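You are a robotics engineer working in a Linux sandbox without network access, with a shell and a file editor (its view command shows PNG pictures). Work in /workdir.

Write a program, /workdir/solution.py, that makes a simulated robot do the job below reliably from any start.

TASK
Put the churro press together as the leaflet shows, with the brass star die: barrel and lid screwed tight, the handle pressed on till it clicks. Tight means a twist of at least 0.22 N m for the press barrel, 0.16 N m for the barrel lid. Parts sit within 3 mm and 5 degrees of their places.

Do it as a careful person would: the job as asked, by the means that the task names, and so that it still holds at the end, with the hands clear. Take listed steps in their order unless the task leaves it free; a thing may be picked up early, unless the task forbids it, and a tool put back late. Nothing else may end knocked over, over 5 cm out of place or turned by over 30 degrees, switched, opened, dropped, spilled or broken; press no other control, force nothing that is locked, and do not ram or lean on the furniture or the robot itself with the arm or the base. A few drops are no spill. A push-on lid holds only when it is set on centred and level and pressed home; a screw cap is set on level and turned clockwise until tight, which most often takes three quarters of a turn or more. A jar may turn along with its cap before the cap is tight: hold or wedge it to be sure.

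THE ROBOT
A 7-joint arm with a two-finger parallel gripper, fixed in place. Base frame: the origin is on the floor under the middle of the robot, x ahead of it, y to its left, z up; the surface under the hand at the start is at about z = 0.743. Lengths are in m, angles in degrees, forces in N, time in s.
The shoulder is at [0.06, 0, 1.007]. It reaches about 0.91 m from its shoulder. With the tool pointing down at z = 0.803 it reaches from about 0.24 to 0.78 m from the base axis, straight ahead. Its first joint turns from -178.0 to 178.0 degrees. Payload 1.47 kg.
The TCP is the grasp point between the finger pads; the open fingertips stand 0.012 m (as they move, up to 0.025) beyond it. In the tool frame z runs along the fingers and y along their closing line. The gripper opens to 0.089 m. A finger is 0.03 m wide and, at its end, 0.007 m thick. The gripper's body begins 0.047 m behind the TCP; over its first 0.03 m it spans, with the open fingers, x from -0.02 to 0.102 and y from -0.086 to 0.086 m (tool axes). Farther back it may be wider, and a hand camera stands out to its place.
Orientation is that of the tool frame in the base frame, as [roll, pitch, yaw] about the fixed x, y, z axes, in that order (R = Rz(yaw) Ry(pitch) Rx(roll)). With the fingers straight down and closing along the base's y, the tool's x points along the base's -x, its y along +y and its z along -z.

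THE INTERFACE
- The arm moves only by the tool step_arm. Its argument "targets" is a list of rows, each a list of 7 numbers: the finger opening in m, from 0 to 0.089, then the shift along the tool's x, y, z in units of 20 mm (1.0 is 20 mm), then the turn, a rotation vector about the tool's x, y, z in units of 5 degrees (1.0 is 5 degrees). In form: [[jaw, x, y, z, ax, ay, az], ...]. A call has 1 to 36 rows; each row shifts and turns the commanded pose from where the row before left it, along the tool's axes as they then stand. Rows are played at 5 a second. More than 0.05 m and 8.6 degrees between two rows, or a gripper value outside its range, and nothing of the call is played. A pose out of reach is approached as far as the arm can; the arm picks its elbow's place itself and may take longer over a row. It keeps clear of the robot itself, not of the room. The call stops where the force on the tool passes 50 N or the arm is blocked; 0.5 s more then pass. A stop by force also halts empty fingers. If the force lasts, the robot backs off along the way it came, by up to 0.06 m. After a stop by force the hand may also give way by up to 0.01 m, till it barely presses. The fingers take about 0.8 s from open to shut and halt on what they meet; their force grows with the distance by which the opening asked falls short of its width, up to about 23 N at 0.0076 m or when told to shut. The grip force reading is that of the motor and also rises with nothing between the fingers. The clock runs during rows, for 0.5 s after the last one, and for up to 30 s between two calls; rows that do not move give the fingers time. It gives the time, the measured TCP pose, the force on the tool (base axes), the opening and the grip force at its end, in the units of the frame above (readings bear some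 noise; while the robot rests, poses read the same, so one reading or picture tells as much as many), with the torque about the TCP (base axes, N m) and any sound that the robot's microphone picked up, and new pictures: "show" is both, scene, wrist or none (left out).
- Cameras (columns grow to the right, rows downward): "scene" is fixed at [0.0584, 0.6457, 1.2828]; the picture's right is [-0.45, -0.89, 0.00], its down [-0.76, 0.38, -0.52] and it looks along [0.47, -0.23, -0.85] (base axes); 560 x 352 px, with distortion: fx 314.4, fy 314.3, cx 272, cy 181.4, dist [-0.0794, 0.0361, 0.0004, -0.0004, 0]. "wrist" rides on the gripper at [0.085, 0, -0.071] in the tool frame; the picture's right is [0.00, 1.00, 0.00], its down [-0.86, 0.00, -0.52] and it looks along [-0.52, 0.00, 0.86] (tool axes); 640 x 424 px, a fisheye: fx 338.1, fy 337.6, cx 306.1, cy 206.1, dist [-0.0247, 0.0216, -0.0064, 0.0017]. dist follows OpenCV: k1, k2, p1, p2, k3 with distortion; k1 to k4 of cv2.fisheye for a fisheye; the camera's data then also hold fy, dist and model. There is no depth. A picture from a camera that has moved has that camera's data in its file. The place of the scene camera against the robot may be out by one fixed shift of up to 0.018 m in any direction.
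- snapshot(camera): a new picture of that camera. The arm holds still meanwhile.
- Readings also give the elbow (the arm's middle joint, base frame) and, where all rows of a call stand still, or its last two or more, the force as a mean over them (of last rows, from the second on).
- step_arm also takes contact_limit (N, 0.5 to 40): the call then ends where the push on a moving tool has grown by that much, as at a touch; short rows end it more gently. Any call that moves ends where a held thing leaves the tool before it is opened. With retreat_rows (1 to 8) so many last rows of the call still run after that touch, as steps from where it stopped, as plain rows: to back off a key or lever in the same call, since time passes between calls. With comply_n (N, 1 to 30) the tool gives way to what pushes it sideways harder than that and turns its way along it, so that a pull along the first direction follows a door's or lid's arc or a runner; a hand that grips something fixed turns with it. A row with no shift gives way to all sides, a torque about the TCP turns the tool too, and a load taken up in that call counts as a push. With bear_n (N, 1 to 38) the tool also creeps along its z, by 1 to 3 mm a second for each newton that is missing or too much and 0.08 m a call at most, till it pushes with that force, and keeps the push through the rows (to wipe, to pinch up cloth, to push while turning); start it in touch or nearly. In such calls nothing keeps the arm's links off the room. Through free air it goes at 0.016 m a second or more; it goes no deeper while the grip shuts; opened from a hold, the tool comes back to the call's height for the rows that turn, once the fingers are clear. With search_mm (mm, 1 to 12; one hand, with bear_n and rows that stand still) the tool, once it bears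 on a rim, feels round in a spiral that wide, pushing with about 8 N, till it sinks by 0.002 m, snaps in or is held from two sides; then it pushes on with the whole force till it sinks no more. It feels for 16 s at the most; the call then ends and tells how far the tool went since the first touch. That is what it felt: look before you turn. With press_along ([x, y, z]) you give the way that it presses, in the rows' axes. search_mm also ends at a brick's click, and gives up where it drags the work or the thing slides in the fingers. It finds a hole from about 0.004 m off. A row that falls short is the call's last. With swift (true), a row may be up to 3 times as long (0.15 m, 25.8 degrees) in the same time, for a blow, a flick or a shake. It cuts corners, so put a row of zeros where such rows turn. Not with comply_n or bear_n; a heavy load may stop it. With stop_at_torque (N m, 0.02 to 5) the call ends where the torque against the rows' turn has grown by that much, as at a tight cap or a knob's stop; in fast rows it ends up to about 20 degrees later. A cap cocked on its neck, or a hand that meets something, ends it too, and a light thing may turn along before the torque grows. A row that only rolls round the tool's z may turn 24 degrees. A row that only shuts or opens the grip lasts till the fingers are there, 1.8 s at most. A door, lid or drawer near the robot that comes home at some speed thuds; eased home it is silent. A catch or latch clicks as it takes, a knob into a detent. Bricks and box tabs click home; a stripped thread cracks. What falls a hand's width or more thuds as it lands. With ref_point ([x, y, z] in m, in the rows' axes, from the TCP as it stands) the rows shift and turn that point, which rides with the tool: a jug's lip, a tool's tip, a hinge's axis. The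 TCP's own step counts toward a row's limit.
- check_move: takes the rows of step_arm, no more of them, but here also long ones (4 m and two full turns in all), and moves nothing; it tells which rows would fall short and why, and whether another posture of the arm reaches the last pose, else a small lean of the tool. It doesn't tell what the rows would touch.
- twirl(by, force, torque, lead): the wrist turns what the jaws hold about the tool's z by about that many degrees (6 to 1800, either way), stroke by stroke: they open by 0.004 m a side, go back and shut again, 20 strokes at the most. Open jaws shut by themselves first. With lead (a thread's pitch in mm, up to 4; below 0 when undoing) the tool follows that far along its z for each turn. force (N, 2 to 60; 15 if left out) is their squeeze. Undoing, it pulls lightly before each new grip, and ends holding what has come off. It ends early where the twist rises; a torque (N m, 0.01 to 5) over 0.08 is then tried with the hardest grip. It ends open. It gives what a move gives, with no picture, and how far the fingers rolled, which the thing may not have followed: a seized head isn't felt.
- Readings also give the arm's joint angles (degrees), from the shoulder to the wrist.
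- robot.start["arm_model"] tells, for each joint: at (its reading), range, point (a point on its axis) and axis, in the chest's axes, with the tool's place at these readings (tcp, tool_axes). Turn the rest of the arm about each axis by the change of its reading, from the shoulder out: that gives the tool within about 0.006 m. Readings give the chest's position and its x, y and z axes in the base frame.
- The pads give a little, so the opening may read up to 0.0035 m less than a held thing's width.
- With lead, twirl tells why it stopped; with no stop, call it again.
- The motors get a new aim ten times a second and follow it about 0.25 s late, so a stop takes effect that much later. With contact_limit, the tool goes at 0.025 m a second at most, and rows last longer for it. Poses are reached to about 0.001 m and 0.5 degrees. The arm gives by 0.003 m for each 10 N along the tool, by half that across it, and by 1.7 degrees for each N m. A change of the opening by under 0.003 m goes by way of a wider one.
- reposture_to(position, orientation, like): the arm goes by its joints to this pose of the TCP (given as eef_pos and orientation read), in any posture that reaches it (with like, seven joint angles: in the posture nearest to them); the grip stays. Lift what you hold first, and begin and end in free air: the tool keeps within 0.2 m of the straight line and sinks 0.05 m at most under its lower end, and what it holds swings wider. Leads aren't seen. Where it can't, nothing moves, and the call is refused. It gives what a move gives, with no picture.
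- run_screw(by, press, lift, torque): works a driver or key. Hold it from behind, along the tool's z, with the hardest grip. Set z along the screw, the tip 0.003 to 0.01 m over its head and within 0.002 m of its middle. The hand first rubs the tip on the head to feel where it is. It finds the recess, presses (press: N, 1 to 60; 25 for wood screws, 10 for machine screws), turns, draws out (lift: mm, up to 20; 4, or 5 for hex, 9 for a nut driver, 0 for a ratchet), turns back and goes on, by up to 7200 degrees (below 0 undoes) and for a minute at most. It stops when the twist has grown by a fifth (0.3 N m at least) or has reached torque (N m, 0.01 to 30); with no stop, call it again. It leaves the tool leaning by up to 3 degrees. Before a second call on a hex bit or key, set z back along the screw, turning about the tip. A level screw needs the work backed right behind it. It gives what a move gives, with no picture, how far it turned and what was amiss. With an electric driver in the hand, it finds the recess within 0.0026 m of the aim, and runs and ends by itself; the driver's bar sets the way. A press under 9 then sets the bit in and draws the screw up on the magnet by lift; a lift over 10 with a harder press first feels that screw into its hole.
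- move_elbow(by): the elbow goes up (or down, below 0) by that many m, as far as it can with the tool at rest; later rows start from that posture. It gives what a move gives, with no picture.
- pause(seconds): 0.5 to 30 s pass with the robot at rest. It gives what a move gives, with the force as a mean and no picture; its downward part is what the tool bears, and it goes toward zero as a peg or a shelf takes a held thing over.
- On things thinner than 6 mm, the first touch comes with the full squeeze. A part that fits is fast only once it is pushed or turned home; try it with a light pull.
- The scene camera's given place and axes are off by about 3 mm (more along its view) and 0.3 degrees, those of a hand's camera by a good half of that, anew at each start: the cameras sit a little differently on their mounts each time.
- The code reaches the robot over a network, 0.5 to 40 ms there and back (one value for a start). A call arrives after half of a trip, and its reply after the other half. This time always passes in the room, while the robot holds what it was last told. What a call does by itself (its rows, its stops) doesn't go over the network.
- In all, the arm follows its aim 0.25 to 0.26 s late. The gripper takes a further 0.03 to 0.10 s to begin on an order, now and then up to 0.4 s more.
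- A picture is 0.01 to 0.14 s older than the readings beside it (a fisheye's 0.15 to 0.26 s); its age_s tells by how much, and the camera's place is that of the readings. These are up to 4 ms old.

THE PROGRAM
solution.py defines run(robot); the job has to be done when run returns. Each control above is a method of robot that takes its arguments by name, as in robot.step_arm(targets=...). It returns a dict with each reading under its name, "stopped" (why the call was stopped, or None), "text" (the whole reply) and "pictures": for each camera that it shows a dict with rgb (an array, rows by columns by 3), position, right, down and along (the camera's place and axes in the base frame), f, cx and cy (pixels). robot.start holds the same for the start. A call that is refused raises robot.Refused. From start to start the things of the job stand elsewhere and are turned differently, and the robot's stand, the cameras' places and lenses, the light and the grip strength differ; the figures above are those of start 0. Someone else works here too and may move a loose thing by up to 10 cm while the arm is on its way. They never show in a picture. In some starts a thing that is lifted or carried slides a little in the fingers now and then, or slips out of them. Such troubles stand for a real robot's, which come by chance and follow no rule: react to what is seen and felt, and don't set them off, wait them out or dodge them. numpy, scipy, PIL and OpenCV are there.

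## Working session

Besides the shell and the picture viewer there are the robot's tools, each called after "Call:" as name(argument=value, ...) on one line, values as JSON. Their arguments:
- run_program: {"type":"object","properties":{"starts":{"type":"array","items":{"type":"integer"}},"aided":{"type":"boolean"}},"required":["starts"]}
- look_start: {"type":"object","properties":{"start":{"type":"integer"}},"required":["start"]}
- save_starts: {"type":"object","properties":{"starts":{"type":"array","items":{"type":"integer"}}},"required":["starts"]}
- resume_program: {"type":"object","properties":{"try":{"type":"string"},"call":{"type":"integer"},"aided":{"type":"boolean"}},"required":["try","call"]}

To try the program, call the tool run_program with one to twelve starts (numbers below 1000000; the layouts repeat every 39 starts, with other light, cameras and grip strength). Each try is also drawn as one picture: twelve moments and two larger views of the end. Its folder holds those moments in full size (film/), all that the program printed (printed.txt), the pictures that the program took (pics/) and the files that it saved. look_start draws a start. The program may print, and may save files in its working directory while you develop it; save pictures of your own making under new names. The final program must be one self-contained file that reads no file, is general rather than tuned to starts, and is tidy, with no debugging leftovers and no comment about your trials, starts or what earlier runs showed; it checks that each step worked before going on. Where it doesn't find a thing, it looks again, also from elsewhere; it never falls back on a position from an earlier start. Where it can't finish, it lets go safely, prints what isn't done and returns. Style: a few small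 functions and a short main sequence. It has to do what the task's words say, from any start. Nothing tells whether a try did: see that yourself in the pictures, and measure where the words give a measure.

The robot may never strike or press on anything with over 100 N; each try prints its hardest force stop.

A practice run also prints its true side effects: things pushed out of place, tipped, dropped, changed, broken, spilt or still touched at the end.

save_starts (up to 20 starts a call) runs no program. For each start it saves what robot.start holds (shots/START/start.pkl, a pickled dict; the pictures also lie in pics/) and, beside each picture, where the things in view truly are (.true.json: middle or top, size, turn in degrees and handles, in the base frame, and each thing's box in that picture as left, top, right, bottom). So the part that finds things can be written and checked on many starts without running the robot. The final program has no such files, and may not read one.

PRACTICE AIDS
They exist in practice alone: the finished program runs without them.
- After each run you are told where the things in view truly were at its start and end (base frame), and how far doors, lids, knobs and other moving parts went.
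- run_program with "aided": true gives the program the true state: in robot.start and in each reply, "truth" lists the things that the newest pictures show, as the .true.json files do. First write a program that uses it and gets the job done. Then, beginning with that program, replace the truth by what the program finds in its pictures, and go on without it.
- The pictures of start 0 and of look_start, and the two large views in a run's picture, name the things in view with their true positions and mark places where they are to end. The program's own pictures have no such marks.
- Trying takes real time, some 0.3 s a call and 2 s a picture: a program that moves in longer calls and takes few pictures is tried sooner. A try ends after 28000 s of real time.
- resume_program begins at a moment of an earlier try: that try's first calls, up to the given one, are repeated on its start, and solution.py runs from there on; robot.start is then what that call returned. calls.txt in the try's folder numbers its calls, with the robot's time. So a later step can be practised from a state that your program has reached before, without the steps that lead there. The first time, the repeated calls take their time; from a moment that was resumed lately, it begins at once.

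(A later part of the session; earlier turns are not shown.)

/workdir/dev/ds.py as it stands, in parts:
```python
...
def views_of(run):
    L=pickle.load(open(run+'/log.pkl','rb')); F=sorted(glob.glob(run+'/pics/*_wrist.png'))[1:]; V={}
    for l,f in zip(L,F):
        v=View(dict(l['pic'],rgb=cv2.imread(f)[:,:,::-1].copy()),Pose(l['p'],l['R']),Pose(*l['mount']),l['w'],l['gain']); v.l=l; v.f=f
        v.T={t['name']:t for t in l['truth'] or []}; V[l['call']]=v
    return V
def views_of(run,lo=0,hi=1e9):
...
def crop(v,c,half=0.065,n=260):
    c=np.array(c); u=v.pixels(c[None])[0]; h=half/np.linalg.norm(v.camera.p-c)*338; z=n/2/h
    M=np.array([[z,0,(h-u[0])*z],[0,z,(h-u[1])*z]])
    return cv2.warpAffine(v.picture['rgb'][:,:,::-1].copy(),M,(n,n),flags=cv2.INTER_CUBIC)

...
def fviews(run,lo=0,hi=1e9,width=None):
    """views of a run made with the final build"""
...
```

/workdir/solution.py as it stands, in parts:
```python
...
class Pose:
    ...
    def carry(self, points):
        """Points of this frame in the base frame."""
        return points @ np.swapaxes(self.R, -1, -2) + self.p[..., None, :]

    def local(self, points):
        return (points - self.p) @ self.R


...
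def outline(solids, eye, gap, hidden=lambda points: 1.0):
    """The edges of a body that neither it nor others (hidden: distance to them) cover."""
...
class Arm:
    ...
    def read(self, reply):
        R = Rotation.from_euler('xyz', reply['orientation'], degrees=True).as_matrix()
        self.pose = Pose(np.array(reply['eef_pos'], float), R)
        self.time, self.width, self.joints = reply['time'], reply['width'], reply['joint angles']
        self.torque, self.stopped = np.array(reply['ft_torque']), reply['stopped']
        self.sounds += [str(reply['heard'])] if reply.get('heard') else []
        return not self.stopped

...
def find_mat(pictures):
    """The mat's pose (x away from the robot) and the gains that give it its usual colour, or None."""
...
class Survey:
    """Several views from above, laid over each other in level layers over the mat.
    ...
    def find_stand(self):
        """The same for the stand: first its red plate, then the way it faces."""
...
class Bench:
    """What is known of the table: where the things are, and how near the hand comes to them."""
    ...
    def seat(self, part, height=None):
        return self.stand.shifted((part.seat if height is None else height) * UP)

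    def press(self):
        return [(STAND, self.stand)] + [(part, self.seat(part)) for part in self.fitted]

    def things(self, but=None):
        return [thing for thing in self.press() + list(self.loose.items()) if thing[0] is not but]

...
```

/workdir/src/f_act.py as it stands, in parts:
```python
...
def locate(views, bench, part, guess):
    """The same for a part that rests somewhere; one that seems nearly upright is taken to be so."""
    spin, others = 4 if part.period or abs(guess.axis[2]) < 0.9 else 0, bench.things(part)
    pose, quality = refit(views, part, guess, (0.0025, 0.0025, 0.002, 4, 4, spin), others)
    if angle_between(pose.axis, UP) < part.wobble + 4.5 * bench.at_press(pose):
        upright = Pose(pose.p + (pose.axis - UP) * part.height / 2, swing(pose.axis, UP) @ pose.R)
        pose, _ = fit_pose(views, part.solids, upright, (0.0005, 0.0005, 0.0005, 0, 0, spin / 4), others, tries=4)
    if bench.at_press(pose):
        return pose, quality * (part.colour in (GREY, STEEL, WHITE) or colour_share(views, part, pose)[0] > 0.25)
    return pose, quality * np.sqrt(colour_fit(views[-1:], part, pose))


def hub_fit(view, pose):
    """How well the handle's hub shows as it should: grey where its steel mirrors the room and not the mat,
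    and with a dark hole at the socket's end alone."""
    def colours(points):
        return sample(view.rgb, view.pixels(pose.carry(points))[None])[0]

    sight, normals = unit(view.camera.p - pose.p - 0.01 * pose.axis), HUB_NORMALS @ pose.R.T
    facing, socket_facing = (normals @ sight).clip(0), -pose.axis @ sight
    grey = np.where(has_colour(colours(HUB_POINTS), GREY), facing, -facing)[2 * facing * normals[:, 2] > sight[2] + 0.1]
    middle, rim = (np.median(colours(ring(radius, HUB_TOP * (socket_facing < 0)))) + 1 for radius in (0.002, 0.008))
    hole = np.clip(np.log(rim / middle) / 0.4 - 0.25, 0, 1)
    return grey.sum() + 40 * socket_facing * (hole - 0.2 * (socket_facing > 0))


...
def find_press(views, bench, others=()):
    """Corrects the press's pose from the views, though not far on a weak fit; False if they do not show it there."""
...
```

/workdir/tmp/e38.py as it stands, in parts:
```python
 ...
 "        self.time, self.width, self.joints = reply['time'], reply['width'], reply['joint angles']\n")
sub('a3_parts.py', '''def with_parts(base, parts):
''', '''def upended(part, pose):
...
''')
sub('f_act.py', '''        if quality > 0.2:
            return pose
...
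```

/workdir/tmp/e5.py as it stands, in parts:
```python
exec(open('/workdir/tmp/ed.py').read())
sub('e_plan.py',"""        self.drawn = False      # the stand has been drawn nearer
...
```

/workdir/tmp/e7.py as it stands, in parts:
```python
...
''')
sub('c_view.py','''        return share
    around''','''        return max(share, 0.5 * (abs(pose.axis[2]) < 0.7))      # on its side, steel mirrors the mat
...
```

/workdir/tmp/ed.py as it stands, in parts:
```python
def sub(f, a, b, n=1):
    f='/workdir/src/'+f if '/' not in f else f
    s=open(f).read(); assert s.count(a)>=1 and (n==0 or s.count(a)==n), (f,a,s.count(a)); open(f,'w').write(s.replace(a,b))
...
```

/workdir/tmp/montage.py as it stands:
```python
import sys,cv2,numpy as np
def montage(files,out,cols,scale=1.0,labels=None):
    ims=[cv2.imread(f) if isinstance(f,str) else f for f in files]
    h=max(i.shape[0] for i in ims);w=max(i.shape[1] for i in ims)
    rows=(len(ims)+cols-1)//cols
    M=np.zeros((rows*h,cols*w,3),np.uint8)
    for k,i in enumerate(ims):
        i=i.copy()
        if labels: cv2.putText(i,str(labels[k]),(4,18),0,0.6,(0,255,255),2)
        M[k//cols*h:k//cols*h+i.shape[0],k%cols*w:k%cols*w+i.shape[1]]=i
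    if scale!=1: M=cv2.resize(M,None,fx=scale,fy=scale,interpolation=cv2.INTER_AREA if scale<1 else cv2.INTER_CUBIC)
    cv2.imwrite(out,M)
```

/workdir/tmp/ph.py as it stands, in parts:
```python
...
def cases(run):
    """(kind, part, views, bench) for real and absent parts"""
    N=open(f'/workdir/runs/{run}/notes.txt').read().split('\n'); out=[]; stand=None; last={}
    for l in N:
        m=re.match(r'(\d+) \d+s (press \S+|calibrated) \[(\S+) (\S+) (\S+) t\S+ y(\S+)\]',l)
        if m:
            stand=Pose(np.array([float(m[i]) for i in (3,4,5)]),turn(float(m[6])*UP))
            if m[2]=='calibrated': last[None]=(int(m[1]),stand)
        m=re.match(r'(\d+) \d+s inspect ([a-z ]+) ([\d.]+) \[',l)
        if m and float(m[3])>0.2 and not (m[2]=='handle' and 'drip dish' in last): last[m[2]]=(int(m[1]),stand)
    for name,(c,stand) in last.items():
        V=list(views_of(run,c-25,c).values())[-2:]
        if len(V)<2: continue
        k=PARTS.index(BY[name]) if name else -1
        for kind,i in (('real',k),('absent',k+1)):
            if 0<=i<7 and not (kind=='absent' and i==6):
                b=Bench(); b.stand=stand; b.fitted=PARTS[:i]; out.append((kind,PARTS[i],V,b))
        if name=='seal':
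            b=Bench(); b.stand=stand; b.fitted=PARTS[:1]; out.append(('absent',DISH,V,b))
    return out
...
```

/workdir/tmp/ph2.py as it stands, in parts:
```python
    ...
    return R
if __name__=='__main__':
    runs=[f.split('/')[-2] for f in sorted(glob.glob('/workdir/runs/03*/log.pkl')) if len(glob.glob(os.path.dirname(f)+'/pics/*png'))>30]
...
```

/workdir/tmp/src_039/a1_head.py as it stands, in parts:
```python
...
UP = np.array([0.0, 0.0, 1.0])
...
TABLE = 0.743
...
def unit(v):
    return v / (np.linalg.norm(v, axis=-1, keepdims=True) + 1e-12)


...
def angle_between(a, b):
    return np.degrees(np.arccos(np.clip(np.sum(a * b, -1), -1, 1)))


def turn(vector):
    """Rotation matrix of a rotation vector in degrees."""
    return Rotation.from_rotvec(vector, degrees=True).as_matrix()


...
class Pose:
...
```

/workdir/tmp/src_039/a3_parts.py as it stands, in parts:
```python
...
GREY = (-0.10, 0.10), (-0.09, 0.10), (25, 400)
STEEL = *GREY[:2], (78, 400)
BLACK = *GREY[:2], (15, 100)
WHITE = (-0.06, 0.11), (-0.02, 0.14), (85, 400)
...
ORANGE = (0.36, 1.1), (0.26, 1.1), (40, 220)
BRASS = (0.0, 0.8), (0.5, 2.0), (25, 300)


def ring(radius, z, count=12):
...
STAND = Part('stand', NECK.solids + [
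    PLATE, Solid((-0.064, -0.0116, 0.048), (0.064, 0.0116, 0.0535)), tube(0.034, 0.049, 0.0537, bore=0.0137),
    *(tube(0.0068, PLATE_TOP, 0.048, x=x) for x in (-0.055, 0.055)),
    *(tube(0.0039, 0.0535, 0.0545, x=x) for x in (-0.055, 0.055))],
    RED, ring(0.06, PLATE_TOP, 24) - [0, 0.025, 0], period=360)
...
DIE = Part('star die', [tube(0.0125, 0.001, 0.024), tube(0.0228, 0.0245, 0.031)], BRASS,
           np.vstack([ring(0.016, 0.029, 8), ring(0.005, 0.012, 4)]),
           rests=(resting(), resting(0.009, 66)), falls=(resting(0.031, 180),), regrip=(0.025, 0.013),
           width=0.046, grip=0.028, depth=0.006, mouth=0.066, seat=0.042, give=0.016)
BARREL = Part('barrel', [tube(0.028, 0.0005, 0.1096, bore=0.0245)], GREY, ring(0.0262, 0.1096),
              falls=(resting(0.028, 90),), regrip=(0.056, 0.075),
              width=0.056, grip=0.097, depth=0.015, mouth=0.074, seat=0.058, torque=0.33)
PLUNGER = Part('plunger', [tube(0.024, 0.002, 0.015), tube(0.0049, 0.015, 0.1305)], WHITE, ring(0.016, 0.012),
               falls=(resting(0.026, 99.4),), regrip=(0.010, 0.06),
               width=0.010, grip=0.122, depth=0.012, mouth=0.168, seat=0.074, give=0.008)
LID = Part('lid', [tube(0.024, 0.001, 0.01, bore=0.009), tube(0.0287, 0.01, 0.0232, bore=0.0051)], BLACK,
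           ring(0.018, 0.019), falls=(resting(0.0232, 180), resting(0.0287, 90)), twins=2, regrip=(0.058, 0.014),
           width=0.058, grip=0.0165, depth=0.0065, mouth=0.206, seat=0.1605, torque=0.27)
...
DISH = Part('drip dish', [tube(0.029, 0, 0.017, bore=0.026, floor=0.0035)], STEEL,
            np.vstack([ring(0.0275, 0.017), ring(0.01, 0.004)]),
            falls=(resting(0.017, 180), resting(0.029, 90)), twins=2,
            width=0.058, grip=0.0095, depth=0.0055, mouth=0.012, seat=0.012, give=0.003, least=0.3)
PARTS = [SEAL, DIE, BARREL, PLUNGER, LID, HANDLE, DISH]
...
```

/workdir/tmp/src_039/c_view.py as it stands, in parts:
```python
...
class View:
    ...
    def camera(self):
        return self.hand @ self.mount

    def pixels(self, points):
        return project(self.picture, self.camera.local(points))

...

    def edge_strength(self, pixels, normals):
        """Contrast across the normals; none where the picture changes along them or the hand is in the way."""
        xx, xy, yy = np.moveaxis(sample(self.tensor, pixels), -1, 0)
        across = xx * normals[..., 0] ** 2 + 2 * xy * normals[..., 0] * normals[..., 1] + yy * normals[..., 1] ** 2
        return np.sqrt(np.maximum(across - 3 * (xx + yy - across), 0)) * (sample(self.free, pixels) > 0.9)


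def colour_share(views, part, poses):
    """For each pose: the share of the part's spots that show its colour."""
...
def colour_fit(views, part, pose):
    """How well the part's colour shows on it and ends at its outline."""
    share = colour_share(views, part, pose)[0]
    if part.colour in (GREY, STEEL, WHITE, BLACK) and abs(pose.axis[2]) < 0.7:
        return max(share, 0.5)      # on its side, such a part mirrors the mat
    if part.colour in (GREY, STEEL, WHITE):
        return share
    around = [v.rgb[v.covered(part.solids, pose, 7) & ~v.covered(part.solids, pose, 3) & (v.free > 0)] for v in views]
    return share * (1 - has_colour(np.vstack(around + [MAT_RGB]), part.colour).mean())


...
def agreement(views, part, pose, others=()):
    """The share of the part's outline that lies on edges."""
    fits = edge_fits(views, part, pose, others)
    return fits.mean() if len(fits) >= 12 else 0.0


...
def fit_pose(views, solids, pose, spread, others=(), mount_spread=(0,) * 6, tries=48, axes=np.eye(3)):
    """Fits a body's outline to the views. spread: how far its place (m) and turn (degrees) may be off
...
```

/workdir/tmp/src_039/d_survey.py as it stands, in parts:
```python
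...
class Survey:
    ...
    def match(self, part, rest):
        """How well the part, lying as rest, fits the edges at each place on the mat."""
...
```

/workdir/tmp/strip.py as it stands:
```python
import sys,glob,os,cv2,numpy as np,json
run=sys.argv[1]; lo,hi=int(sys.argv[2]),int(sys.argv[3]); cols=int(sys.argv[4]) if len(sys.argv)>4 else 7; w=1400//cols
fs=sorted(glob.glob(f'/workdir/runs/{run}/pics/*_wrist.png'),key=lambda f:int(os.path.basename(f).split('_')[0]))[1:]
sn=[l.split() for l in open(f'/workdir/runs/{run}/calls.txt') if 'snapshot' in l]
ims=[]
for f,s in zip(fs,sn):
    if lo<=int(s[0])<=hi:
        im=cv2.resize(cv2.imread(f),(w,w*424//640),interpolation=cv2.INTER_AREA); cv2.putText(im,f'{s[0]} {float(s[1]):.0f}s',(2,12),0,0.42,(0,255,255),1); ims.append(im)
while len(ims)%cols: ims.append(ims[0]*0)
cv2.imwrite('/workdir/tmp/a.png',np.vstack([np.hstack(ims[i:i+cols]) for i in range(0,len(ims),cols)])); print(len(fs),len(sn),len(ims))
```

```bash
cd /workdir; diff -r src tmp/src_039 && echo src-same; cat > tmp/e40.py <<'EOF'
exec(open('/workdir/tmp/ed.py').read())
sub('a3_parts.py',"BRASS = (0.0, 0.8), (0.5, 2.0), (25, 300)\n","BRASS = (0.0, 0.8), (0.5, 2.0), (25, 300)\nCOLOURLESS = GREY, STEEL, WHITE, BLACK\n")
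sub('c_view.py',"part.colour in (GREY, STEEL, WHITE, BLACK) and","part.colour in COLOURLESS and")
sub('c_view.py',"    def edge_strength(self",'''    def without_edges(self, things):
        """The same view with the outlines of these things blanked out."""
        view = copy(self)
        view.free = self.free.copy()
        for part, pose in things:
            points = pose.carry(outline(part.solids, pose.local(self.camera.p), 0.0015)[0])
            for pixel in self.pixels(points).round().astype(int).tolist():
                cv2.circle(view.free, pixel, 3, 0, -1)
        return view

    def edge_strength(self''')
sub('f_act.py',"        return pose, quality * (part.colour in (GREY, STEEL, WHITE) or colour_share(views, part, pose)[0] > 0.25)\n",
 "        return pose, quality * stands_out(views, bench, part, pose)\n")
sub('f_act.py',"def hub_fit(view",'''def stands_out(views, bench, part, pose):
    """True if a part shows against the press: by its colour or, if it has none, by edges that the press lacks."""
    if part.colour not in COLOURLESS:
        return colour_share(views, part, pose)[0] > 0.25
    views = [view.without_edges(bench.press()) for view in views]
    return agreement(views, part, pose, bench.things(part)) > 0.75 * part.least


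def hub_fit(view''')
EOF
python tmp/e40.py && ./build.sh final && python tmp/lint.py; diff solution.py tmp/final_039.py
cat > tmp/q298.py <<'EOF'
exec(open('/workdir/dev/ds.py').read())
V=fviews('039_start298',0,1100); ks=sorted(V); cal=[V[k] for k in ks[:8]]
b=Bench(); b.mat=find_mat([v.picture for v in cal[:5]])[0]; b.stand=Survey(cal[:5],b.mat).find_stand()[0]
b.stand,q=fit_pose(cal[5:]+cal[:5],STAND.solids,b.stand,(0.002,0.002,0.0002,0,0,1),mount_spread=(0.002,0.002,0.002,0.15,0.15,0.15)); print(q,b.stand.p)
b.fitted=PARTS[:2]; print('barrel',locate([V[452],V[457]],b,BARREL,b.seat(BARREL))[1])
b.fitted=PARTS[:3]; print('plunger',locate([V[514],V[519]],b,PLUNGER,b.seat(PLUNGER))[1])
b.fitted=PARTS[:4]
for pair in ((578,583),(588,593),(598,603),(654,659),(664,669),(674,679)):
    print('lid',pair,locate([V[k] for k in pair],b,LID,b.seat(LID))[1])
EOF
OMP_NUM_THREADS=1 python tmp/q298.py; grep -H "inspect barrel 0\.[12]" runs/038*/notes.txt | cut -c1-200
```

```text
src-same
1696 solution.py
264d263
< COLOURLESS = GREY, STEEL, WHITE, BLACK
554,563d552
<     def without_edges(self, things):
<         """The same view with the outlines of these things blanked out."""
<         view = copy(self)
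<         view.free = self.free.copy()
<         for part, pose in things:
<             points = pose.carry(outline(part.solids, pose.local(self.camera.p), 0.0015)[0])
<             for pixel in self.pixels(points).round().astype(int).tolist():
<                 cv2.circle(view.free, pixel, 3, 0, -1)
<         return view
< 
584c573
<     if part.colour in COLOURLESS and abs(pose.axis[2]) < 0.7:
---
>     if part.colour in (GREY, STEEL, WHITE, BLACK) and abs(pose.axis[2]) < 0.7:
1337c1326
<         return pose, quality * stands_out(views, bench, part, pose)
---
>         return pose, quality * (part.colour in (GREY, STEEL, WHITE) or colour_share(views, part, pose)[0] > 0.25)
1339,1346d1327
< 
< 
< def stands_out(views, bench, part, pose):
<     """True if a part shows against the press: by its colour or, if it has none, by edges that the press lacks."""
<     if part.colour not in COLOURLESS:
<         return colour_share(views, part, pose)[0] > 0.25
<     views = [view.without_edges(bench.press()) for view in views]
<     return agreement(views, part, pose, bench.things(part)) > 0.75 * part.least
0.5601913457676939 [0.562  0.0588 0.743 ]
barrel 0.6184043429229775
plunger 0.4354515983643742
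lid (578, 583) 0.0
lid (588, 593) 0.0
lid (598, 603) 0.0
lid (654, 659) 0.0
lid (664, 669) 0.0
lid (674, 679) 0.0
runs/038_start286/notes.txt:692 892s inspect barrel 0.1585 [0.4343 0.5751 0.7973 t13.7 y-61.0] err(114.2 88.9 822.8) T t90 y105.0
runs/038_start286/notes.txt:721 930s inspect barrel 0.1428 [0.4242 0.5747 0.8023 t0.0 y-60.7] err(116.2 83.7 829.3) T t90 y105.0
runs/038_start286/notes.txt:750 970s inspect barrel 0.2168 [0.4334 0.5748 0.8041 t15.3 y-60.9] err(112.6 90.7 829.2) T t90 y105.0
runs/038_start286/notes.txt:898 1129s inspect barrel 0.2551 [0.4336 0.5761 0.8075 t14.3 y-61.0] err(113.6 91.4 832.8) T t90 y105.0
runs/038_start286/notes.txt:948 1186s inspect barrel 0.2415 [0.4336 0.5759 0.8108 t14.9 y-60.7] err(113.7 92.5 835.9) T t90 y105.0
runs/038_start286/notes.txt:999 1245s inspect barrel 0.1873 [0.4300 0.5822 0.8097 t11.7 y-60.9] err(111.8 95.7 835.5) T t90 y105.0
runs/038_start286/notes.txt:1028 1284s inspect barrel 0.1299 [0.4247 0.5736 0.8013 t0.0 y-60.7] err(116.7 82.6 828.3) T t90 y105.0
runs/038_start286/notes.txt:1057 1323s inspect barrel 0.1815 [0.4341 0.5745 0.8021 t14.8 y-60.9] err(113.5 89.8 827.3) T t90 y105.0
```

```bash
cd /workdir; cat > tmp/ph3.py <<'EOF'
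exec(open('/workdir/dev/ds.py').read())
import re
from multiprocessing import Pool
BY={p.name:p for p in PARTS}
def one(run):
    out=[]; stand=None
    for l in open(f'/workdir/runs/{run}/notes.txt').read().split('\n'):
        m=re.match(r'(\d+) \d+s (press \S+|calibrated) \[(\S+) (\S+) (\S+) t\S+ y(\S+)\]',l)
        if m: stand=Pose(np.array([float(m[i]) for i in (3,4,5)]),turn(float(m[6])*UP))
        m=re.match(r'(\d+) \d+s inspect ([a-z ]+) ([\d.]+) \[(\S+) (\S+) (\S+) t(\S+) y\S+\](.*)',l)
        if m and BY[m[2]].colour in COLOURLESS:
            p=BY[m[2]]; c=int(m[1]); V=list(views_of(run,c-25,c).values())[-2:]
            b=Bench(); b.stand=stand; b.fitted=PARTS[:PARTS.index(p)]
            pose,q=locate(V,b,p,Pose(np.array([float(m[i]) for i in (4,5,6)]),stand.R))
            own=agreement([v.without_edges(b.press()) for v in V],p,pose,b.things(p))
            out.append((p.name,round(float(own),2),round(float(q),2),float(m[3]),run,c,m[7],m[8]))
    return out
if __name__=='__main__':
    runs=[f.split('/')[-2] for f in sorted(glob.glob('/workdir/runs/03[68]*/log.pkl'))]
    with Pool(2) as P: R=sum(P.map(one,runs,1),[])
    for p in PARTS:
        r=sorted(x for x in R if x[0]==p.name); print(p.name,len(r))
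        for x in r[:9 if p is BARREL else 3]: print('   ',*x[1:])
EOF
time OMP_NUM_THREADS=1 timeout 400 python tmp/ph3.py; df -h /workdir | tail -1
```

```text
seal 0
star die 0
barrel 72
    0.02 0.0 0.1428 038_start286 721 0.0  err(116.2 83.7 829.3) T t90 y105.0
    0.03 0.0 0.1815 038_start286 1057 14.8  err(113.5 89.8 827.3) T t90 y105.0
    0.03 0.0 0.1873 038_start286 999 11.7  err(111.8 95.7 835.5) T t90 y105.0
    0.03 0.0 0.2551 038_start286 898 14.3  err(113.6 91.4 832.8) T t90 y105.0
    0.04 0.0 0.1585 038_start286 692 13.7  err(114.2 88.9 822.8) T t90 y105.0
    0.04 0.0 0.2168 038_start286 750 15.3  err(112.6 90.7 829.2) T t90 y105.0
    0.05 0.0 0.1299 038_start286 1028 0.0  err(116.7 82.6 828.3) T t90 y105.0
    0.05 0.0 0.2415 038_start286 948 14.9  err(113.7 92.5 835.9) T t90 y105.0
    0.12 0.0 0.6698 038_start280 335 179.9  err(-0.6 -0.0 -0.2) T t0 y-15.0
plunger 8
    0.35 0.5 0.5149 036_start200 364 0.0  err(0.5 -0.2 0.4) T t0 y-72.0
    0.37 0.46 0.4509 036_start273 457 0.0  err(-0.1 -0.3 0.8) T t0 y-156.0
    0.37 0.53 0.5299 036_start274 475 0.0  err(0.2 0.1 0.7) T t0 y-19.0
lid 16
    0.59 0.67 0.6712 036_start272 471 0.0  err(0.1 0.1 -1.2) T t0 y175.0
    0.6 0.6 0.5971 036_start273 518 0.0  err(-0.0 0.3 -1.0) T t0 y3.0
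    0.66 0.6 0.5983 036_start200 423 0.0  err(0.0 0.3 -0.8) T t0 y-131.0
handle 0
drip dish 24
    0.39 0.38 0.3793 036_start274 763 0.0  err(0.1 -0.0 -0.2) T t0 y-2.0
    0.4 0.38 0.3921 036_start273 747 0.0  err(-0.1 -0.2 0.2) T t0 y75.0
    0.42 0.43 0.4345 036_start275 657 0.0  err(0.5 -0.1 0.3) T t0 y172.0
/dev/vda        252G  3.5G   78G   5% /
real	0m54.079s
user	1m38.669s
sys	0m0.723s
```

```bash
cd /workdir; cp solution.py tmp/final_040.py; rm -rf tmp/src_040; cp -r src tmp/src_040; ls runs | sed 's/.*start//' | sort -n | uniq | tr '\n' ' ' | tail -c 300; grep -n "note(\|truth\|open(" solution.py
```

```text
112 115 195 196 197 198 199 200 202 203 204 205 206 207 208 209 210 211 212 213 214 215 216 217 218 219 220 221 222 223 240 243 247 251 260 261 262 263 264 265 266 267 268 269 270 271 272 273 274 275 276 277 278 279 280 281 282 283 284 285 286 287 288 289 290 291 292 293 294 295 296 297 298 309 348 
```

Call:
run_program(starts=[298,299,300,301,302,303,304,305,306,307,308,310])

```text
start 298: the program ran to its end; ended at 1973 s after 1306 calls; force stops 0; side effects: none; picture: runs/040_start298/film.png
truly, at the start (base frame, m): churro press stand middle [0.54, 0.048, 0.776], turned -63.0 degrees; barrel seal middle [0.415, -0.095, 0.749], turned -93.0 degrees; star die middle [0.307, 0.249, 0.759], turned -14.0 degrees; press plunger middle [0.562, 0.327, 0.809], turned -98.0 degrees; drip dish middle [0.309, 0.154, 0.751], turned -166.0 degrees; press barrel middle [0.509, 0.196, 0.798], turned -63.0 degrees; barrel lid middle [0.51, -0.094, 0.754], turned 90.0 degrees; wooden handle middle [0.325, 0.023, 0.753], turned -166.0 degrees; round die middle [0.389, 0.21, 0.763], turned -90.0 degrees; churro press leaflet middle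 [0.803, 0.109, 0.873], turned -97.0 degrees
truly, at the end (base frame, m): churro press stand middle [0.507, 0.041, 0.776], turned -60.0 degrees; barrel seal middle [0.529, 0.054, 0.799], turned -92.0 degrees; drip dish middle [0.529, 0.054, 0.763], turned -22.0 degrees; press barrel middle [0.529, 0.054, 0.856], turned -75.0 degrees; barrel lid middle [0.529, 0.054, 0.915], turned 69.0 degrees; wooden handle middle [0.529, 0.054, 0.948], turned 123.0 degrees; churro press leaflet middle [0.803, 0.109, 0.873], turned -97.0 degrees; round die middle [0.389, 0.21, 0.763], turned -90.0 degrees
truly, parts that move: brown carton right wall turns from 90 (shut) to 0 (open) degrees: 2 at the start, 2 to 2 on the way, 2 at the end; brown carton back top flap turns from 90 (shut) to 0 (open) degrees: 0 at the start, 0 to 0 on the way, 0 at the end; brown carton right top flap turns from 90 (shut) to 0 (open) degrees: -0 at the start, -0 to -0 on the way, -0 at the end
Setback: a move fell short: stopped in row 15: the held thing left the tool; the commanded pose is now the measured one
Setback: the handle has to be put down for another grip
Setback: the handle is not where it was let go
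Setback: a move fell short: stopped in row 3: the force on the tool changed by as much as was asked; the commanded pose now lies on the row's line, as far along as the tool got
Setback: a move fell short: stopped in row 2: the force on the tool changed by as much as was asked; the commanded pose now lies on the row's line, as far along as the tool got
Setback: a move fell short: stopped in row 3: the force on the tool changed by as much as was asked; the commanded pose now lies on the row's line, as far along as the tool got
Setback: a move fell short: stopped in row 5: the force on the tool changed by as much as was asked; the commanded pose now lies on the row's line, as far along as the tool got
Setback: a move fell short: stopped in row 3: the force on the tool changed by as much as was asked; the commanded pose now lies on the row's line, as far along as the tool got
Setback: a move fell short: stopped in row 3: the force on the tool changed by as much as was asked; the commanded pose now lies on the row's line, as far along as the tool got
Setback: a move fell short: None
Setback: the handle has to be put down for another grip
Setback: a move fell short: stopped in row 21: the held thing left the tool; the commanded pose is now the measured one
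The churro press is put together.

start 299: the program ran to its end; ended at 841 s after 657 calls; force stops 0; side effects: none; picture: runs/040_start299/film.png
truly, at the start (base frame, m): churro press stand middle [0.499, 0.439, 0.776], turned 56.0 degrees; barrel seal middle [0.433, 0.228, 0.753], turned -24.0 degrees; star die middle [0.299, 0.669, 0.756], turned -160.0 degrees; press plunger middle [0.207, 0.576, 0.808], turned 19.0 degrees; drip dish middle [0.54, 0.189, 0.751], turned -3.0 degrees; press barrel middle [0.401, 0.571, 0.798], turned 93.0 degrees; barrel lid middle [0.615, 0.34, 0.754], turned -70.0 degrees; wooden handle middle [0.255, 0.327, 0.753], turned 88.0 degrees; round die middle [0.268, 0.424, 0.763], turned -45.0 degrees
truly, at the end (base frame, m): churro press stand middle [0.499, 0.439, 0.776], turned 55.0 degrees; barrel seal middle [0.479, 0.453, 0.799], turned -22.0 degrees; drip dish middle [0.478, 0.454, 0.763], turned -4.0 degrees; press barrel middle [0.479, 0.453, 0.856], turned 81.0 degrees; barrel lid middle [0.479, 0.453, 0.915], turned -67.0 degrees; wooden handle middle [0.479, 0.453, 0.948], turned 55.0 degrees; churro press leaflet middle [0.608, 0.646, 0.873], turned -47.0 degrees; round die middle [0.268, 0.424, 0.763], turned -45.0 degrees
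truly, parts that move: brown carton right top flap turns from 90 (shut) to 0 (open) degrees: -0 at the start, -0 to -0 on the way, -0 at the end; brown carton right wall turns from 90 (shut) to 0 (open) degrees: 2 at the start, 2 to 2 on the way, 2 at the end
The churro press is put together.

start 300: the program ran to its end; ended at 859 s after 626 calls; force stops 0; side effects: none; picture: runs/040_start300/film.png
truly, at the start (base frame, m): churro press stand middle [0.312, 0.504, 0.776], turned -44.0 degrees; barrel seal middle [0.339, 0.339, 0.753], turned -45.0 degrees; star die middle [0.193, 0.619, 0.759], turned 67.0 degrees; press plunger middle [0.114, 0.667, 0.809], turned -11.0 degrees; drip dish middle [0.22, 0.345, 0.751], turned -9.0 degrees; press barrel middle [0.311, 0.694, 0.798], turned 145.0 degrees; barrel lid middle [0.443, 0.39, 0.754], turned -64.0 degrees; wooden handle middle [0.39, 0.287, 0.753], turned 67.0 degrees; round die middle [0.162, 0.53, 0.763], turned -45.0 degrees
truly, at the end (base frame, m): churro press stand middle [0.312, 0.504, 0.776], turned -46.0 degrees; barrel seal middle [0.33, 0.52, 0.799], turned -48.0 degrees; drip dish middle [0.331, 0.522, 0.763], turned 28.0 degrees; press barrel middle [0.33, 0.521, 0.856], turned 133.0 degrees; barrel lid middle [0.33, 0.521, 0.915], turned -60.0 degrees; wooden handle middle [0.33, 0.521, 0.948], turned 135.0 degrees; round die middle [0.162, 0.53, 0.763], turned -45.0 degrees; churro press leaflet middle [0.508, 0.715, 0.873], turned -44.0 degrees
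truly, parts that move: brown carton right wall turns from 90 (shut) to 0 (open) degrees: 2 at the start, 2 to 2 on the way, 2 at the end; brown carton right top flap turns from 90 (shut) to 0 (open) degrees: -0 at the start, -0 to -0 on the way, -0 at the end; brown carton right bottom flap turns from 90 (shut) to 0 (open) degrees: -0 at the start, -0 to -0 on the way, -0 at the end
The churro press is put together.

start 301: the program ran to its end; ended at 938 s after 716 calls; force stops 0; side effects: none; picture: runs/040_start301/film.png
truly, at the start (base frame, m): churro press stand middle [0.348, 0.392, 0.776], turned -56.0 degrees; barrel seal middle [0.374, 0.233, 0.753], turned -45.0 degrees; star die middle [0.231, 0.625, 0.759], turned 79.0 degrees; press plunger middle [0.272, 0.501, 0.809], turned -73.0 degrees; drip dish middle [0.452, 0.197, 0.751], turned -131.0 degrees; press barrel middle [0.229, 0.293, 0.798], turned -111.0 degrees; barrel lid middle [0.583, 0.318, 0.754], turned 10.0 degrees; wooden handle middle [0.503, 0.467, 0.753], turned -66.0 degrees
truly, at the end (base frame, m): churro press stand middle [0.347, 0.392, 0.776], turned -57.0 degrees; barrel seal middle [0.368, 0.406, 0.799], turned -50.0 degrees; drip dish middle [0.369, 0.406, 0.763], turned -50.0 degrees; press barrel middle [0.369, 0.406, 0.856], turned -128.0 degrees; barrel lid middle [0.369, 0.406, 0.915], turned 8.0 degrees; wooden handle middle [0.368, 0.405, 0.948], turned -57.0 degrees; round die middle [0.197, 0.424, 0.763], turned -45.0 degrees; churro press leaflet middle [0.583, 0.597, 0.873], turned -45.0 degrees
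truly, parts that move: brown carton right top flap turns from 90 (shut) to 0 (open) degrees: -0 at the start, -0 to -0 on the way, -0 at the end; brown carton back bottom flap turns from 90 (shut) to 0 (open) degrees: 0 at the start, 0 to 0 on the way, 0 at the end
The churro press is put together.

start 302: the program ran to its end; ended at 894 s after 663 calls; force stops 0; side effects: none; picture: runs/040_start302/film.png
truly, at the start (base frame, m): churro press stand middle [0.326, 0.574, 0.776], turned -40.0 degrees; barrel seal middle [0.274, 0.394, 0.745], turned -40.0 degrees; star die middle [0.151, 0.613, 0.759], turned -107.0 degrees; press plunger middle [0.05, 0.534, 0.809], turned 142.0 degrees; drip dish middle [0.33, 0.216, 0.751], turned 26.0 degrees; press barrel middle [0.194, 0.7, 0.798], turned 10.0 degrees; barrel lid middle [0.453, 0.494, 0.754], turned -74.0 degrees; wooden handle middle [0.497, 0.413, 0.753], turned -123.0 degrees; round die middle [0.162, 0.53, 0.763], turned -45.0 degrees; scourer pack middle [-0.011, 0.66, 0.757], turned 48.0 degrees; descaler tub middle [0.068, 0.744, 0.76], turned -39.0 degrees
truly, at the end (base frame, m): churro press stand middle [0.326, 0.574, 0.776], turned -40.0 degrees; barrel seal middle [0.341, 0.594, 0.799], turned -36.0 degrees; press barrel middle [0.342, 0.593, 0.856], turned -8.0 degrees; barrel lid middle [0.342, 0.593, 0.915], turned -78.0 degrees; wooden handle middle [0.342, 0.593, 0.948], turned -39.0 degrees; round die middle [0.162, 0.53, 0.763], turned -45.0 degrees; churro press leaflet middle [0.511, 0.762, 0.873], turned -50.0 degrees
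truly, parts that move: brown carton right wall turns from 90 (shut) to 0 (open) degrees: 2 at the start, 2 to 2 on the way, 2 at the end; brown carton right top flap turns from 90 (shut) to 0 (open) degrees: -0 at the start, -0 to -0 on the way, -0 at the end; brown carton right bottom flap turns from 90 (shut) to 0 (open) degrees: -0 at the start, -0 to -0 on the way, -0 at the end; brown carton back bottom flap turns from 90 (shut) to 0 (open) degrees: 0 at the start, 0 to 0 on the way, 0 at the end
Setback: the barrel is not where it was
The churro press is put together.

start 303: the program ran to its end; ended at 866 s after 653 calls; force stops 0; side effects: none; picture: runs/040_start303/film.png
truly, at the start (base frame, m): churro press stand middle [0.599, 0.185, 0.776], turned -90.0 degrees; barrel seal middle [0.462, -0.023, 0.745], turned -98.0 degrees; star die middle [0.331, 0.396, 0.756], turned 123.0 degrees; press plunger middle [0.543, 0.374, 0.809], turned -57.0 degrees; drip dish middle [0.342, 0.034, 0.751], turned -90.0 degrees; press barrel middle [0.639, 0.353, 0.798], turned -170.0 degrees; barrel lid middle [0.595, -0.048, 0.754], turned -140.0 degrees; wooden handle middle [0.437, 0.165, 0.753], turned -93.0 degrees; short divider middle [0.619, -0.311, 0.77], turned 0.0 degrees; short divider middle [0.619, -0.347, 0.77], turned 0.0 degrees; short divider middle [0.619, -0.383, 0.77], turned 0.0 degrees
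truly, at the end (base frame, m): churro press stand middle [0.598, 0.185, 0.776], turned -91.0 degrees; barrel seal middle [0.623, 0.185, 0.799], turned -98.0 degrees; drip dish middle [0.622, 0.186, 0.763], turned 20.0 degrees; press barrel middle [0.623, 0.185, 0.856], turned 177.0 degrees; barrel lid middle [0.623, 0.185, 0.915], turned -140.0 degrees; wooden handle middle [0.623, 0.185, 0.948], turned -91.0 degrees; churro press leaflet middle [0.847, 0.259, 0.873], turned -84.0 degrees; round die middle [0.439, 0.31, 0.763], turned -90.0 degrees
truly, parts that move: brown carton right bottom flap turns from 90 (shut) to 0 (open) degrees: -0 at the start, -0 to -0 on the way, -0 at the end; brown carton right wall turns from 90 (shut) to 0 (open) degrees: 2 at the start, 2 to 2 on the way, 2 at the end; brown carton back bottom flap turns from 90 (shut) to 0 (open) degrees: 0 at the start, 0 to 0 on the way, 0 at the end; brown carton back wall turns from 90 (shut) to 0 (open) degrees: 178 at the start, 178 to 178 on the way, 178 at the end; brown carton right top flap turns from 90 (shut) to 0 (open) degrees: -0 at the start, -0 to -0 on the way, -0 at the end
The churro press is put together.

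start 304: the program ran to its end; ended at 860 s after 620 calls; force stops 0; side effects: none; picture: runs/040_start304/film.png
truly, at the start (base frame, m): churro press stand middle [0.359, 0.486, 0.776], turned -78.0 degrees; barrel seal middle [0.382, 0.271, 0.749], turned -48.0 degrees; star die middle [0.032, 0.478, 0.759], turned 126.0 degrees; press plunger middle [0.234, 0.575, 0.809], turned -100.0 degrees; drip dish middle [0.113, 0.359, 0.75], turned -124.0 degrees; press barrel middle [0.251, 0.363, 0.798], turned -152.0 degrees; barrel lid middle [0.508, 0.31, 0.754], turned -49.0 degrees; wooden handle middle [0.381, 0.145, 0.753], turned -10.0 degrees; scourer pack middle [-0.011, 0.59, 0.757], turned 48.0 degrees; round die middle [0.162, 0.459, 0.763], turned -45.0 degrees; tablet pack middle [-0.078, 0.65, 0.758], turned 43.0 degrees; descaler tub middle [0.068, 0.673, 0.76], turned -39.0 degrees; test strip pack middle [0.006, 0.735, 0.752], turned 46.0 degrees
truly, at the end (base frame, m): churro press stand middle [0.36, 0.486, 0.776], turned -79.0 degrees; barrel seal middle [0.384, 0.491, 0.799], turned -52.0 degrees; press barrel middle [0.384, 0.491, 0.856], turned -168.0 degrees; barrel lid middle [0.384, 0.491, 0.915], turned -37.0 degrees; wooden handle middle [0.384, 0.491, 0.948], turned -79.0 degrees; churro press leaflet middle [0.558, 0.654, 0.873], turned -39.0 degrees; round die middle [0.162, 0.459, 0.763], turned -45.0 degrees
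truly, parts that move: brown carton right bottom flap turns from 90 (shut) to 0 (open) degrees: -0 at the start, -0 to -0 on the way, -0 at the end; brown carton right wall turns from 90 (shut) to 0 (open) degrees: 2 at the start, 2 to 2 on the way, 2 at the end; brown carton right top flap turns from 90 (shut) to 0 (open) degrees: -0 at the start, -0 to -0 on the way, -0 at the end
The churro press is put together.

start 305: the program ran to its end; ended at 1040 s after 821 calls; force stops 0; side effects: none; picture: runs/040_start305/film.png
truly, at the start (base frame, m): churro press stand middle [0.466, 0.481, 0.776], turned -60.0 degrees; barrel seal middle [0.424, 0.33, 0.753], turned -45.0 degrees; star die middle [0.129, 0.605, 0.761], turned -61.0 degrees; press plunger middle [0.314, 0.565, 0.809], turned 88.0 degrees; drip dish middle [0.377, 0.228, 0.75], turned 97.0 degrees; press barrel middle [0.335, 0.671, 0.798], turned -18.0 degrees; barrel lid middle [0.589, 0.378, 0.754], turned 16.0 degrees; wooden handle middle [0.282, 0.421, 0.753], turned 98.0 degrees; round die middle [0.233, 0.53, 0.763], turned -45.0 degrees; scourer pack middle [0.059, 0.66, 0.757], turned 48.0 degrees
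truly, at the end (base frame, m): churro press stand middle [0.466, 0.481, 0.776], turned -61.0 degrees; barrel seal middle [0.489, 0.494, 0.799], turned -61.0 degrees; press barrel middle [0.488, 0.493, 0.856], turned -36.0 degrees; barrel lid middle [0.488, 0.493, 0.915], turned 22.0 degrees; wooden handle middle [0.488, 0.493, 0.948], turned 120.0 degrees; round die middle [0.233, 0.53, 0.763], turned -45.0 degrees; churro press leaflet middle [0.586, 0.755, 0.873], turned -44.0 degrees
truly, parts that move: brown carton back bottom flap turns from 90 (shut) to 0 (open) degrees: 0 at the start, 0 to 0 on the way, 0 at the end; brown carton right bottom flap turns from 90 (shut) to 0 (open) degrees: -0 at the start, -0 to -0 on the way, -0 at the end; brown carton right wall turns from 90 (shut) to 0 (open) degrees: 2 at the start, 2 to 2 on the way, 2 at the end; brown carton right top flap turns from 90 (shut) to 0 (open) degrees: -0 at the start, -0 to -0 on the way, -0 at the end
Setback: the seal is not where it was
The churro press is put together.

start 306: the program ran to its end; ended at 910 s after 665 calls; force stops 0; side effects: none; picture: runs/040_start306/film.png
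truly, at the start (base frame, m): churro press stand middle [0.364, 0.57, 0.776], turned -46.0 degrees; barrel seal middle [0.344, 0.405, 0.75], turned -43.0 degrees; star die middle [0.253, 0.664, 0.759], turned 150.0 degrees; press plunger middle [0.107, 0.571, 0.809], turned -22.0 degrees; drip dish middle [0.536, 0.403, 0.751], turned 119.0 degrees; press barrel middle [0.287, 0.739, 0.798], turned -56.0 degrees; barrel lid middle [0.416, 0.445, 0.754], turned -143.0 degrees; wooden handle middle [0.171, 0.468, 0.753], turned 114.0 degrees; short divider middle [0.764, 0.253, 0.77], turned 45.0 degrees; short divider middle [0.789, 0.228, 0.77], turned 45.0 degrees; round die middle [0.197, 0.565, 0.763], turned -45.0 degrees
truly, at the end (base frame, m): churro press stand middle [0.364, 0.57, 0.776], turned -46.0 degrees; barrel seal middle [0.381, 0.588, 0.799], turned -45.0 degrees; drip dish middle [0.382, 0.588, 0.763], turned 93.0 degrees; press barrel middle [0.382, 0.588, 0.856], turned -70.0 degrees; barrel lid middle [0.382, 0.588, 0.915], turned -143.0 degrees; wooden handle middle [0.382, 0.588, 0.948], turned 135.0 degrees; churro press leaflet middle [0.557, 0.748, 0.873], turned -43.0 degrees; round die middle [0.197, 0.565, 0.763], turned -45.0 degrees
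truly, parts that move: brown carton right top flap turns from 90 (shut) to 0 (open) degrees: -0 at the start, -0 to -0 on the way, -0 at the end; brown carton right wall turns from 90 (shut) to 0 (open) degrees: 2 at the start, 2 to 2 on the way, 2 at the end; brown carton right bottom flap turns from 90 (shut) to 0 (open) degrees: -0 at the start, -0 to -0 on the way, -0 at the end
The churro press is put together.

start 307: the program ran to its end; ended at 914 s after 698 calls; force stops 0; side effects: none; picture: runs/040_start307/film.png
truly, at the start (base frame, m): churro press stand middle [0.442, 0.551, 0.776], turned 147.0 degrees; barrel seal middle [0.48, 0.267, 0.753], turned -45.0 degrees; star die middle [0.376, 0.245, 0.758], turned -100.0 degrees; press plunger middle [0.291, 0.321, 0.808], turned 109.0 degrees; drip dish middle [0.526, 0.376, 0.751], turned 30.0 degrees; press barrel middle [0.381, 0.406, 0.798], turned 170.0 degrees; barrel lid middle [0.688, 0.354, 0.754], turned -39.0 degrees; wooden handle middle [0.59, 0.259, 0.753], turned 124.0 degrees
truly, at the end (base frame, m): churro press stand middle [0.426, 0.52, 0.776], turned 167.0 degrees; barrel seal middle [0.42, 0.495, 0.799], turned -35.0 degrees; press barrel middle [0.42, 0.496, 0.856], turned 160.0 degrees; barrel lid middle [0.42, 0.496, 0.915], turned -35.0 degrees; wooden handle middle [0.42, 0.495, 0.948], turned 167.0 degrees; round die middle [0.303, 0.459, 0.763], turned -45.0 degrees; churro press leaflet middle [0.635, 0.667, 0.873], turned -42.0 degrees; descaler tub middle [0.209, 0.673, 0.76], turned -39.0 degrees; scourer pack middle [0.13, 0.59, 0.757], turned 48.0 degrees
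truly, parts that move: brown carton right top flap turns from 90 (shut) to 0 (open) degrees: -0 at the start, -0 to -0 on the way, -0 at the end
The churro press is put together.

start 308: the program ran to its end; ended at 895 s after 668 calls; force stops 0; side effects: none; picture: runs/040_start308/film.png
truly, at the start (base frame, m): churro press stand middle [0.4, 0.538, 0.776], turned -43.0 degrees; barrel seal middle [0.451, 0.31, 0.75], turned -33.0 degrees; star die middle [0.365, 0.393, 0.759], turned 152.0 degrees; press plunger middle [0.215, 0.673, 0.809], turned -2.0 degrees; drip dish middle [0.286, 0.445, 0.751], turned 19.0 degrees; press barrel middle [0.307, 0.298, 0.797], turned -100.0 degrees; barrel lid middle [0.347, 0.724, 0.754], turned -85.0 degrees; wooden handle middle [0.507, 0.411, 0.753], turned 112.0 degrees; scourer pack middle [0.059, 0.66, 0.757], turned 48.0 degrees; tablet pack middle [-0.008, 0.721, 0.758], turned 43.0 degrees; round die middle [0.233, 0.53, 0.763], turned -45.0 degrees; descaler tub middle [0.139, 0.744, 0.76], turned -39.0 degrees; test strip pack middle [0.077, 0.805, 0.752], turned 46.0 degrees; brown carton right bottom flap middle [-0.11, 0.837, 0.744], turned to -0.0 degrees (shut 90.0, open 0.0); brown carton back bottom flap middle [-0.138, 0.859, 0.751], turned to 0.0 degrees (shut 90.0, open 0.0)
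truly, at the end (base frame, m): churro press stand middle [0.4, 0.539, 0.776], turned -44.0 degrees; barrel seal middle [0.417, 0.557, 0.799], turned -34.0 degrees; drip dish middle [0.418, 0.557, 0.763], turned -82.0 degrees; press barrel middle [0.417, 0.557, 0.856], turned -108.0 degrees; barrel lid middle [0.417, 0.557, 0.915], turned -84.0 degrees; wooden handle middle [0.417, 0.557, 0.948], turned 136.0 degrees; round die middle [0.233, 0.53, 0.763], turned -45.0 degrees; churro press leaflet middle [0.614, 0.726, 0.873], turned -48.0 degrees
truly, parts that move: brown carton right bottom flap turns from 90 (shut) to 0 (open) degrees: -0 at the start, -0 to -0 on the way, -0 at the end; brown carton back bottom flap turns from 90 (shut) to 0 (open) degrees: 0 at the start, 0 to 0 on the way, 0 at the end; brown carton back wall turns from 90 (shut) to 0 (open) degrees: 178 at the start, 178 to 178 on the way, 178 at the end; brown carton right wall turns from 90 (shut) to 0 (open) degrees: 2 at the start, 2 to 2 on the way, 2 at the end; brown carton right top flap turns from 90 (shut) to 0 (open) degrees: -0 at the start, -0 to -0 on the way, -0 at the end; brown carton back top flap turns from 90 (shut) to 0 (open) degrees: 0 at the start, 0 to 0 on the way, 0 at the end
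The churro press is put together.

start 310: the program ran to its end; ended at 841 s after 612 calls; force stops 0; side effects: none; picture: runs/040_start310/film.png
truly, at the start (base frame, m): churro press stand middle [0.409, 0.459, 0.776], turned -45.0 degrees; barrel seal middle [0.362, 0.27, 0.749], turned -45.0 degrees; star die middle [0.131, 0.458, 0.759], turned 33.0 degrees; press plunger middle [0.308, 0.685, 0.809], turned -148.0 degrees; drip dish middle [0.254, 0.366, 0.751], turned -137.0 degrees; press barrel middle [0.517, 0.323, 0.798], turned 177.0 degrees; barrel lid middle [0.303, 0.556, 0.754], turned -61.0 degrees; wooden handle middle [0.454, 0.141, 0.753], turned -96.0 degrees; round die middle [0.233, 0.459, 0.763], turned -45.0 degrees
truly, at the end (base frame, m): churro press stand middle [0.409, 0.459, 0.776], turned -46.0 degrees; barrel seal middle [0.427, 0.476, 0.799], turned -47.0 degrees; press barrel middle [0.427, 0.476, 0.856], turned 158.0 degrees; barrel lid middle [0.427, 0.476, 0.915], turned -60.0 degrees; wooden handle middle [0.427, 0.476, 0.948], turned -46.0 degrees; round die middle [0.233, 0.459, 0.763], turned -45.0 degrees; churro press leaflet middle [0.619, 0.64, 0.873], turned -36.0 degrees
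truly, parts that move: brown carton right bottom flap turns from 90 (shut) to 0 (open) degrees: -0 at the start, -0 to -0 on the way, -0 at the end; brown carton right wall turns from 90 (shut) to 0 (open) degrees: 2 at the start, 2 to 2 on the way, 2 at the end; brown carton right top flap turns from 90 (shut) to 0 (open) degrees: -0 at the start, -0 to -0 on the way, -0 at the end
The churro press is put together.
```

```bash
cd /workdir; cat > tmp/v40.py <<'EOF'
exec(open('/workdir/dev/ds.py').read())
from multiprocessing import Pool
AX={298:(.529,.054,-60),299:(.479,.453,55),300:(.33,.521,-46),301:(.369,.406,-57),302:(.342,.593,-40),303:(.623,.185,-91),304:(.384,.491,-79),305:(.488,.493,-61),306:(.382,.588,-46),307:(.42,.496,167),308:(.417,.557,-44),310:(.427,.476,-46)}
def one(n):
    run=f'040_start{n}'; V=fviews(run); ks=sorted(V); x,y,yaw=AX[n]
    tw=[int(l.split()[0]) for l in open(f'/workdir/runs/{run}/calls.txt') if 'twirl' in l]
    cal=[V[k] for k in ks[:8]]
    b=Bench(); b.mat=find_mat([v.picture for v in cal[:5]])[0]; s0=Survey(cal[:5],b.mat).find_stand()[0]
    fit_pose(cal[5:]+cal[:5],STAND.solids,s0,(0.002,0.002,0.0002,0,0,1),mount_spread=(0.002,0.002,0.002,0.15,0.15,0.15))
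    b.stand=Pose(np.array([x,y,TABLE]),turn(yaw*UP)); ims=[]; txt=f'{n}'
    def aimed(k,z): return angle_between(unit(b.stand.p+z*UP-V[k].camera.p),V[k].camera.axis)<32 and np.linalg.norm(b.stand.p+z*UP-V[k].camera.p)<0.33
    for p,pool,z,half in ((DIE,[k for k in ks if k<tw[0]],0.07,0.05),(PLUNGER,[k for k in ks if tw[0]<k<tw[-1]],0.18,0.055),(DISH,ks[-4:-2],0.025,0.06)):
        b.fitted=PARTS[:PARTS.index(p)]
        pairs=[(a,c) for a,c in zip(pool,pool[1:]) if p is DISH or aimed(a,z) and aimed(c,z)]
        pair=max(pairs,key=lambda pr:min(agreement([V[k].without_edges(b.press())],p,b.seat(p),b.things(p)) for k in pr)); vs=[V[k] for k in pair]
        find_press(vs,b,[(p,b.seat(p))]); pose,q=locate(vs,b,p,b.seat(p))
        txt+=f' | {p.name} q{q:.2f} off {(b.seat(p).local(pose.p)*1e3).round(1)}'
        ims+=[crop(v,b.stand.p+z*UP,half,175) for v in (vs if p is DISH else vs[:1])]
    im=np.hstack(ims); cv2.putText(im,str(n),(3,14),0,0.5,(0,255,255),1); return txt,im
if __name__=='__main__':
    with Pool(2) as P: R=P.map(one,list(AX),1)
    for t,_ in R: print(t)
    cv2.imwrite('/workdir/tmp/v40.png',np.vstack([np.hstack([R[i][1],R[i+1][1]]) for i in range(0,12,2)]))
EOF
time OMP_NUM_THREADS=1 timeout 500 python tmp/v40.py; grep -n twirl runs/040_start298/calls.txt; python tmp/strip.py 040_start298 560 1230 10
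```

```text
298 | star die q0.00 off [1.3 6.7 0. ] | plunger q0.26 off [ 6.2 -0.5 -0.6] | drip dish q0.46 off [-0.   0.3 -0.1]
299 | star die q0.63 off [ 0.6 -0.1  0.5] | plunger q0.43 off [0.7 0.1 0.1] | drip dish q0.47 off [-0.1  1.  -0.5]
300 | star die q0.74 off [0.7 0.2 0.7] | plunger q0.48 off [ 0.2  0.6 -0.6] | drip dish q0.47 off [-0.   0.8 -0.5]
301 | star die q0.68 off [ 0.2 -0.2 -0.7] | plunger q0.39 off [ 0.2 -0.5 -0.3] | drip dish q0.43 off [ 0.3  0.5 -0.5]
302 | star die q0.65 off [-0.3 -0.4 -1.8] | plunger q0.31 off [ 0.3 -0.2 -0. ] | drip dish q0.45 off [ 0.5  0.9 -0.3]
303 | star die q0.65 off [-0.6 -0.  -0.6] | plunger q0.58 off [-0.5  0.5  0. ] | drip dish q0.56 off [-0.9  0.1  0.5]
304 | star die q0.67 off [-0.3  0.  -1. ] | plunger q0.00 off [-4.8 -0.9 -0.2] | drip dish q0.40 off [ 0.7  0.5 -0.7]
305 | star die q0.60 off [-0.1  0.5 -0.6] | plunger q0.25 off [-0.1 -0.7  0.6] | drip dish q0.43 off [ 0.1  1.  -0.5]
306 | star die q0.63 off [-0.1 -0.  -0.7] | plunger q0.46 off [-0.6 -0.  -0.3] | drip dish q0.36 off [-0.2  0.1 -0.2]
307 | star die q0.60 off [ 0.1 -0.1 -1. ] | plunger q0.51 off [ 0.1  0.4 -0.5] | drip dish q0.41 off [ 0.2  1.2 -0.6]
308 | star die q0.69 off [-0.5 -0.1 -0.6] | plunger q0.25 off [-0.6  0.5 -0.4] | drip dish q0.46 off [-0.8  0.6 -1. ]
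310 | star die q0.62 off [-0.1  0.2 -1. ] | plunger q0.49 off [-0.7 -0.1 -0.7] | drip dish q0.43 off [ 1.4 -0.1 -0.7]
247:247 316.4 s twirl
434:434 565.8 s twirl
181 181 120
real	1m43.317s
user	3m14.537s
sys	0m3.602s
```

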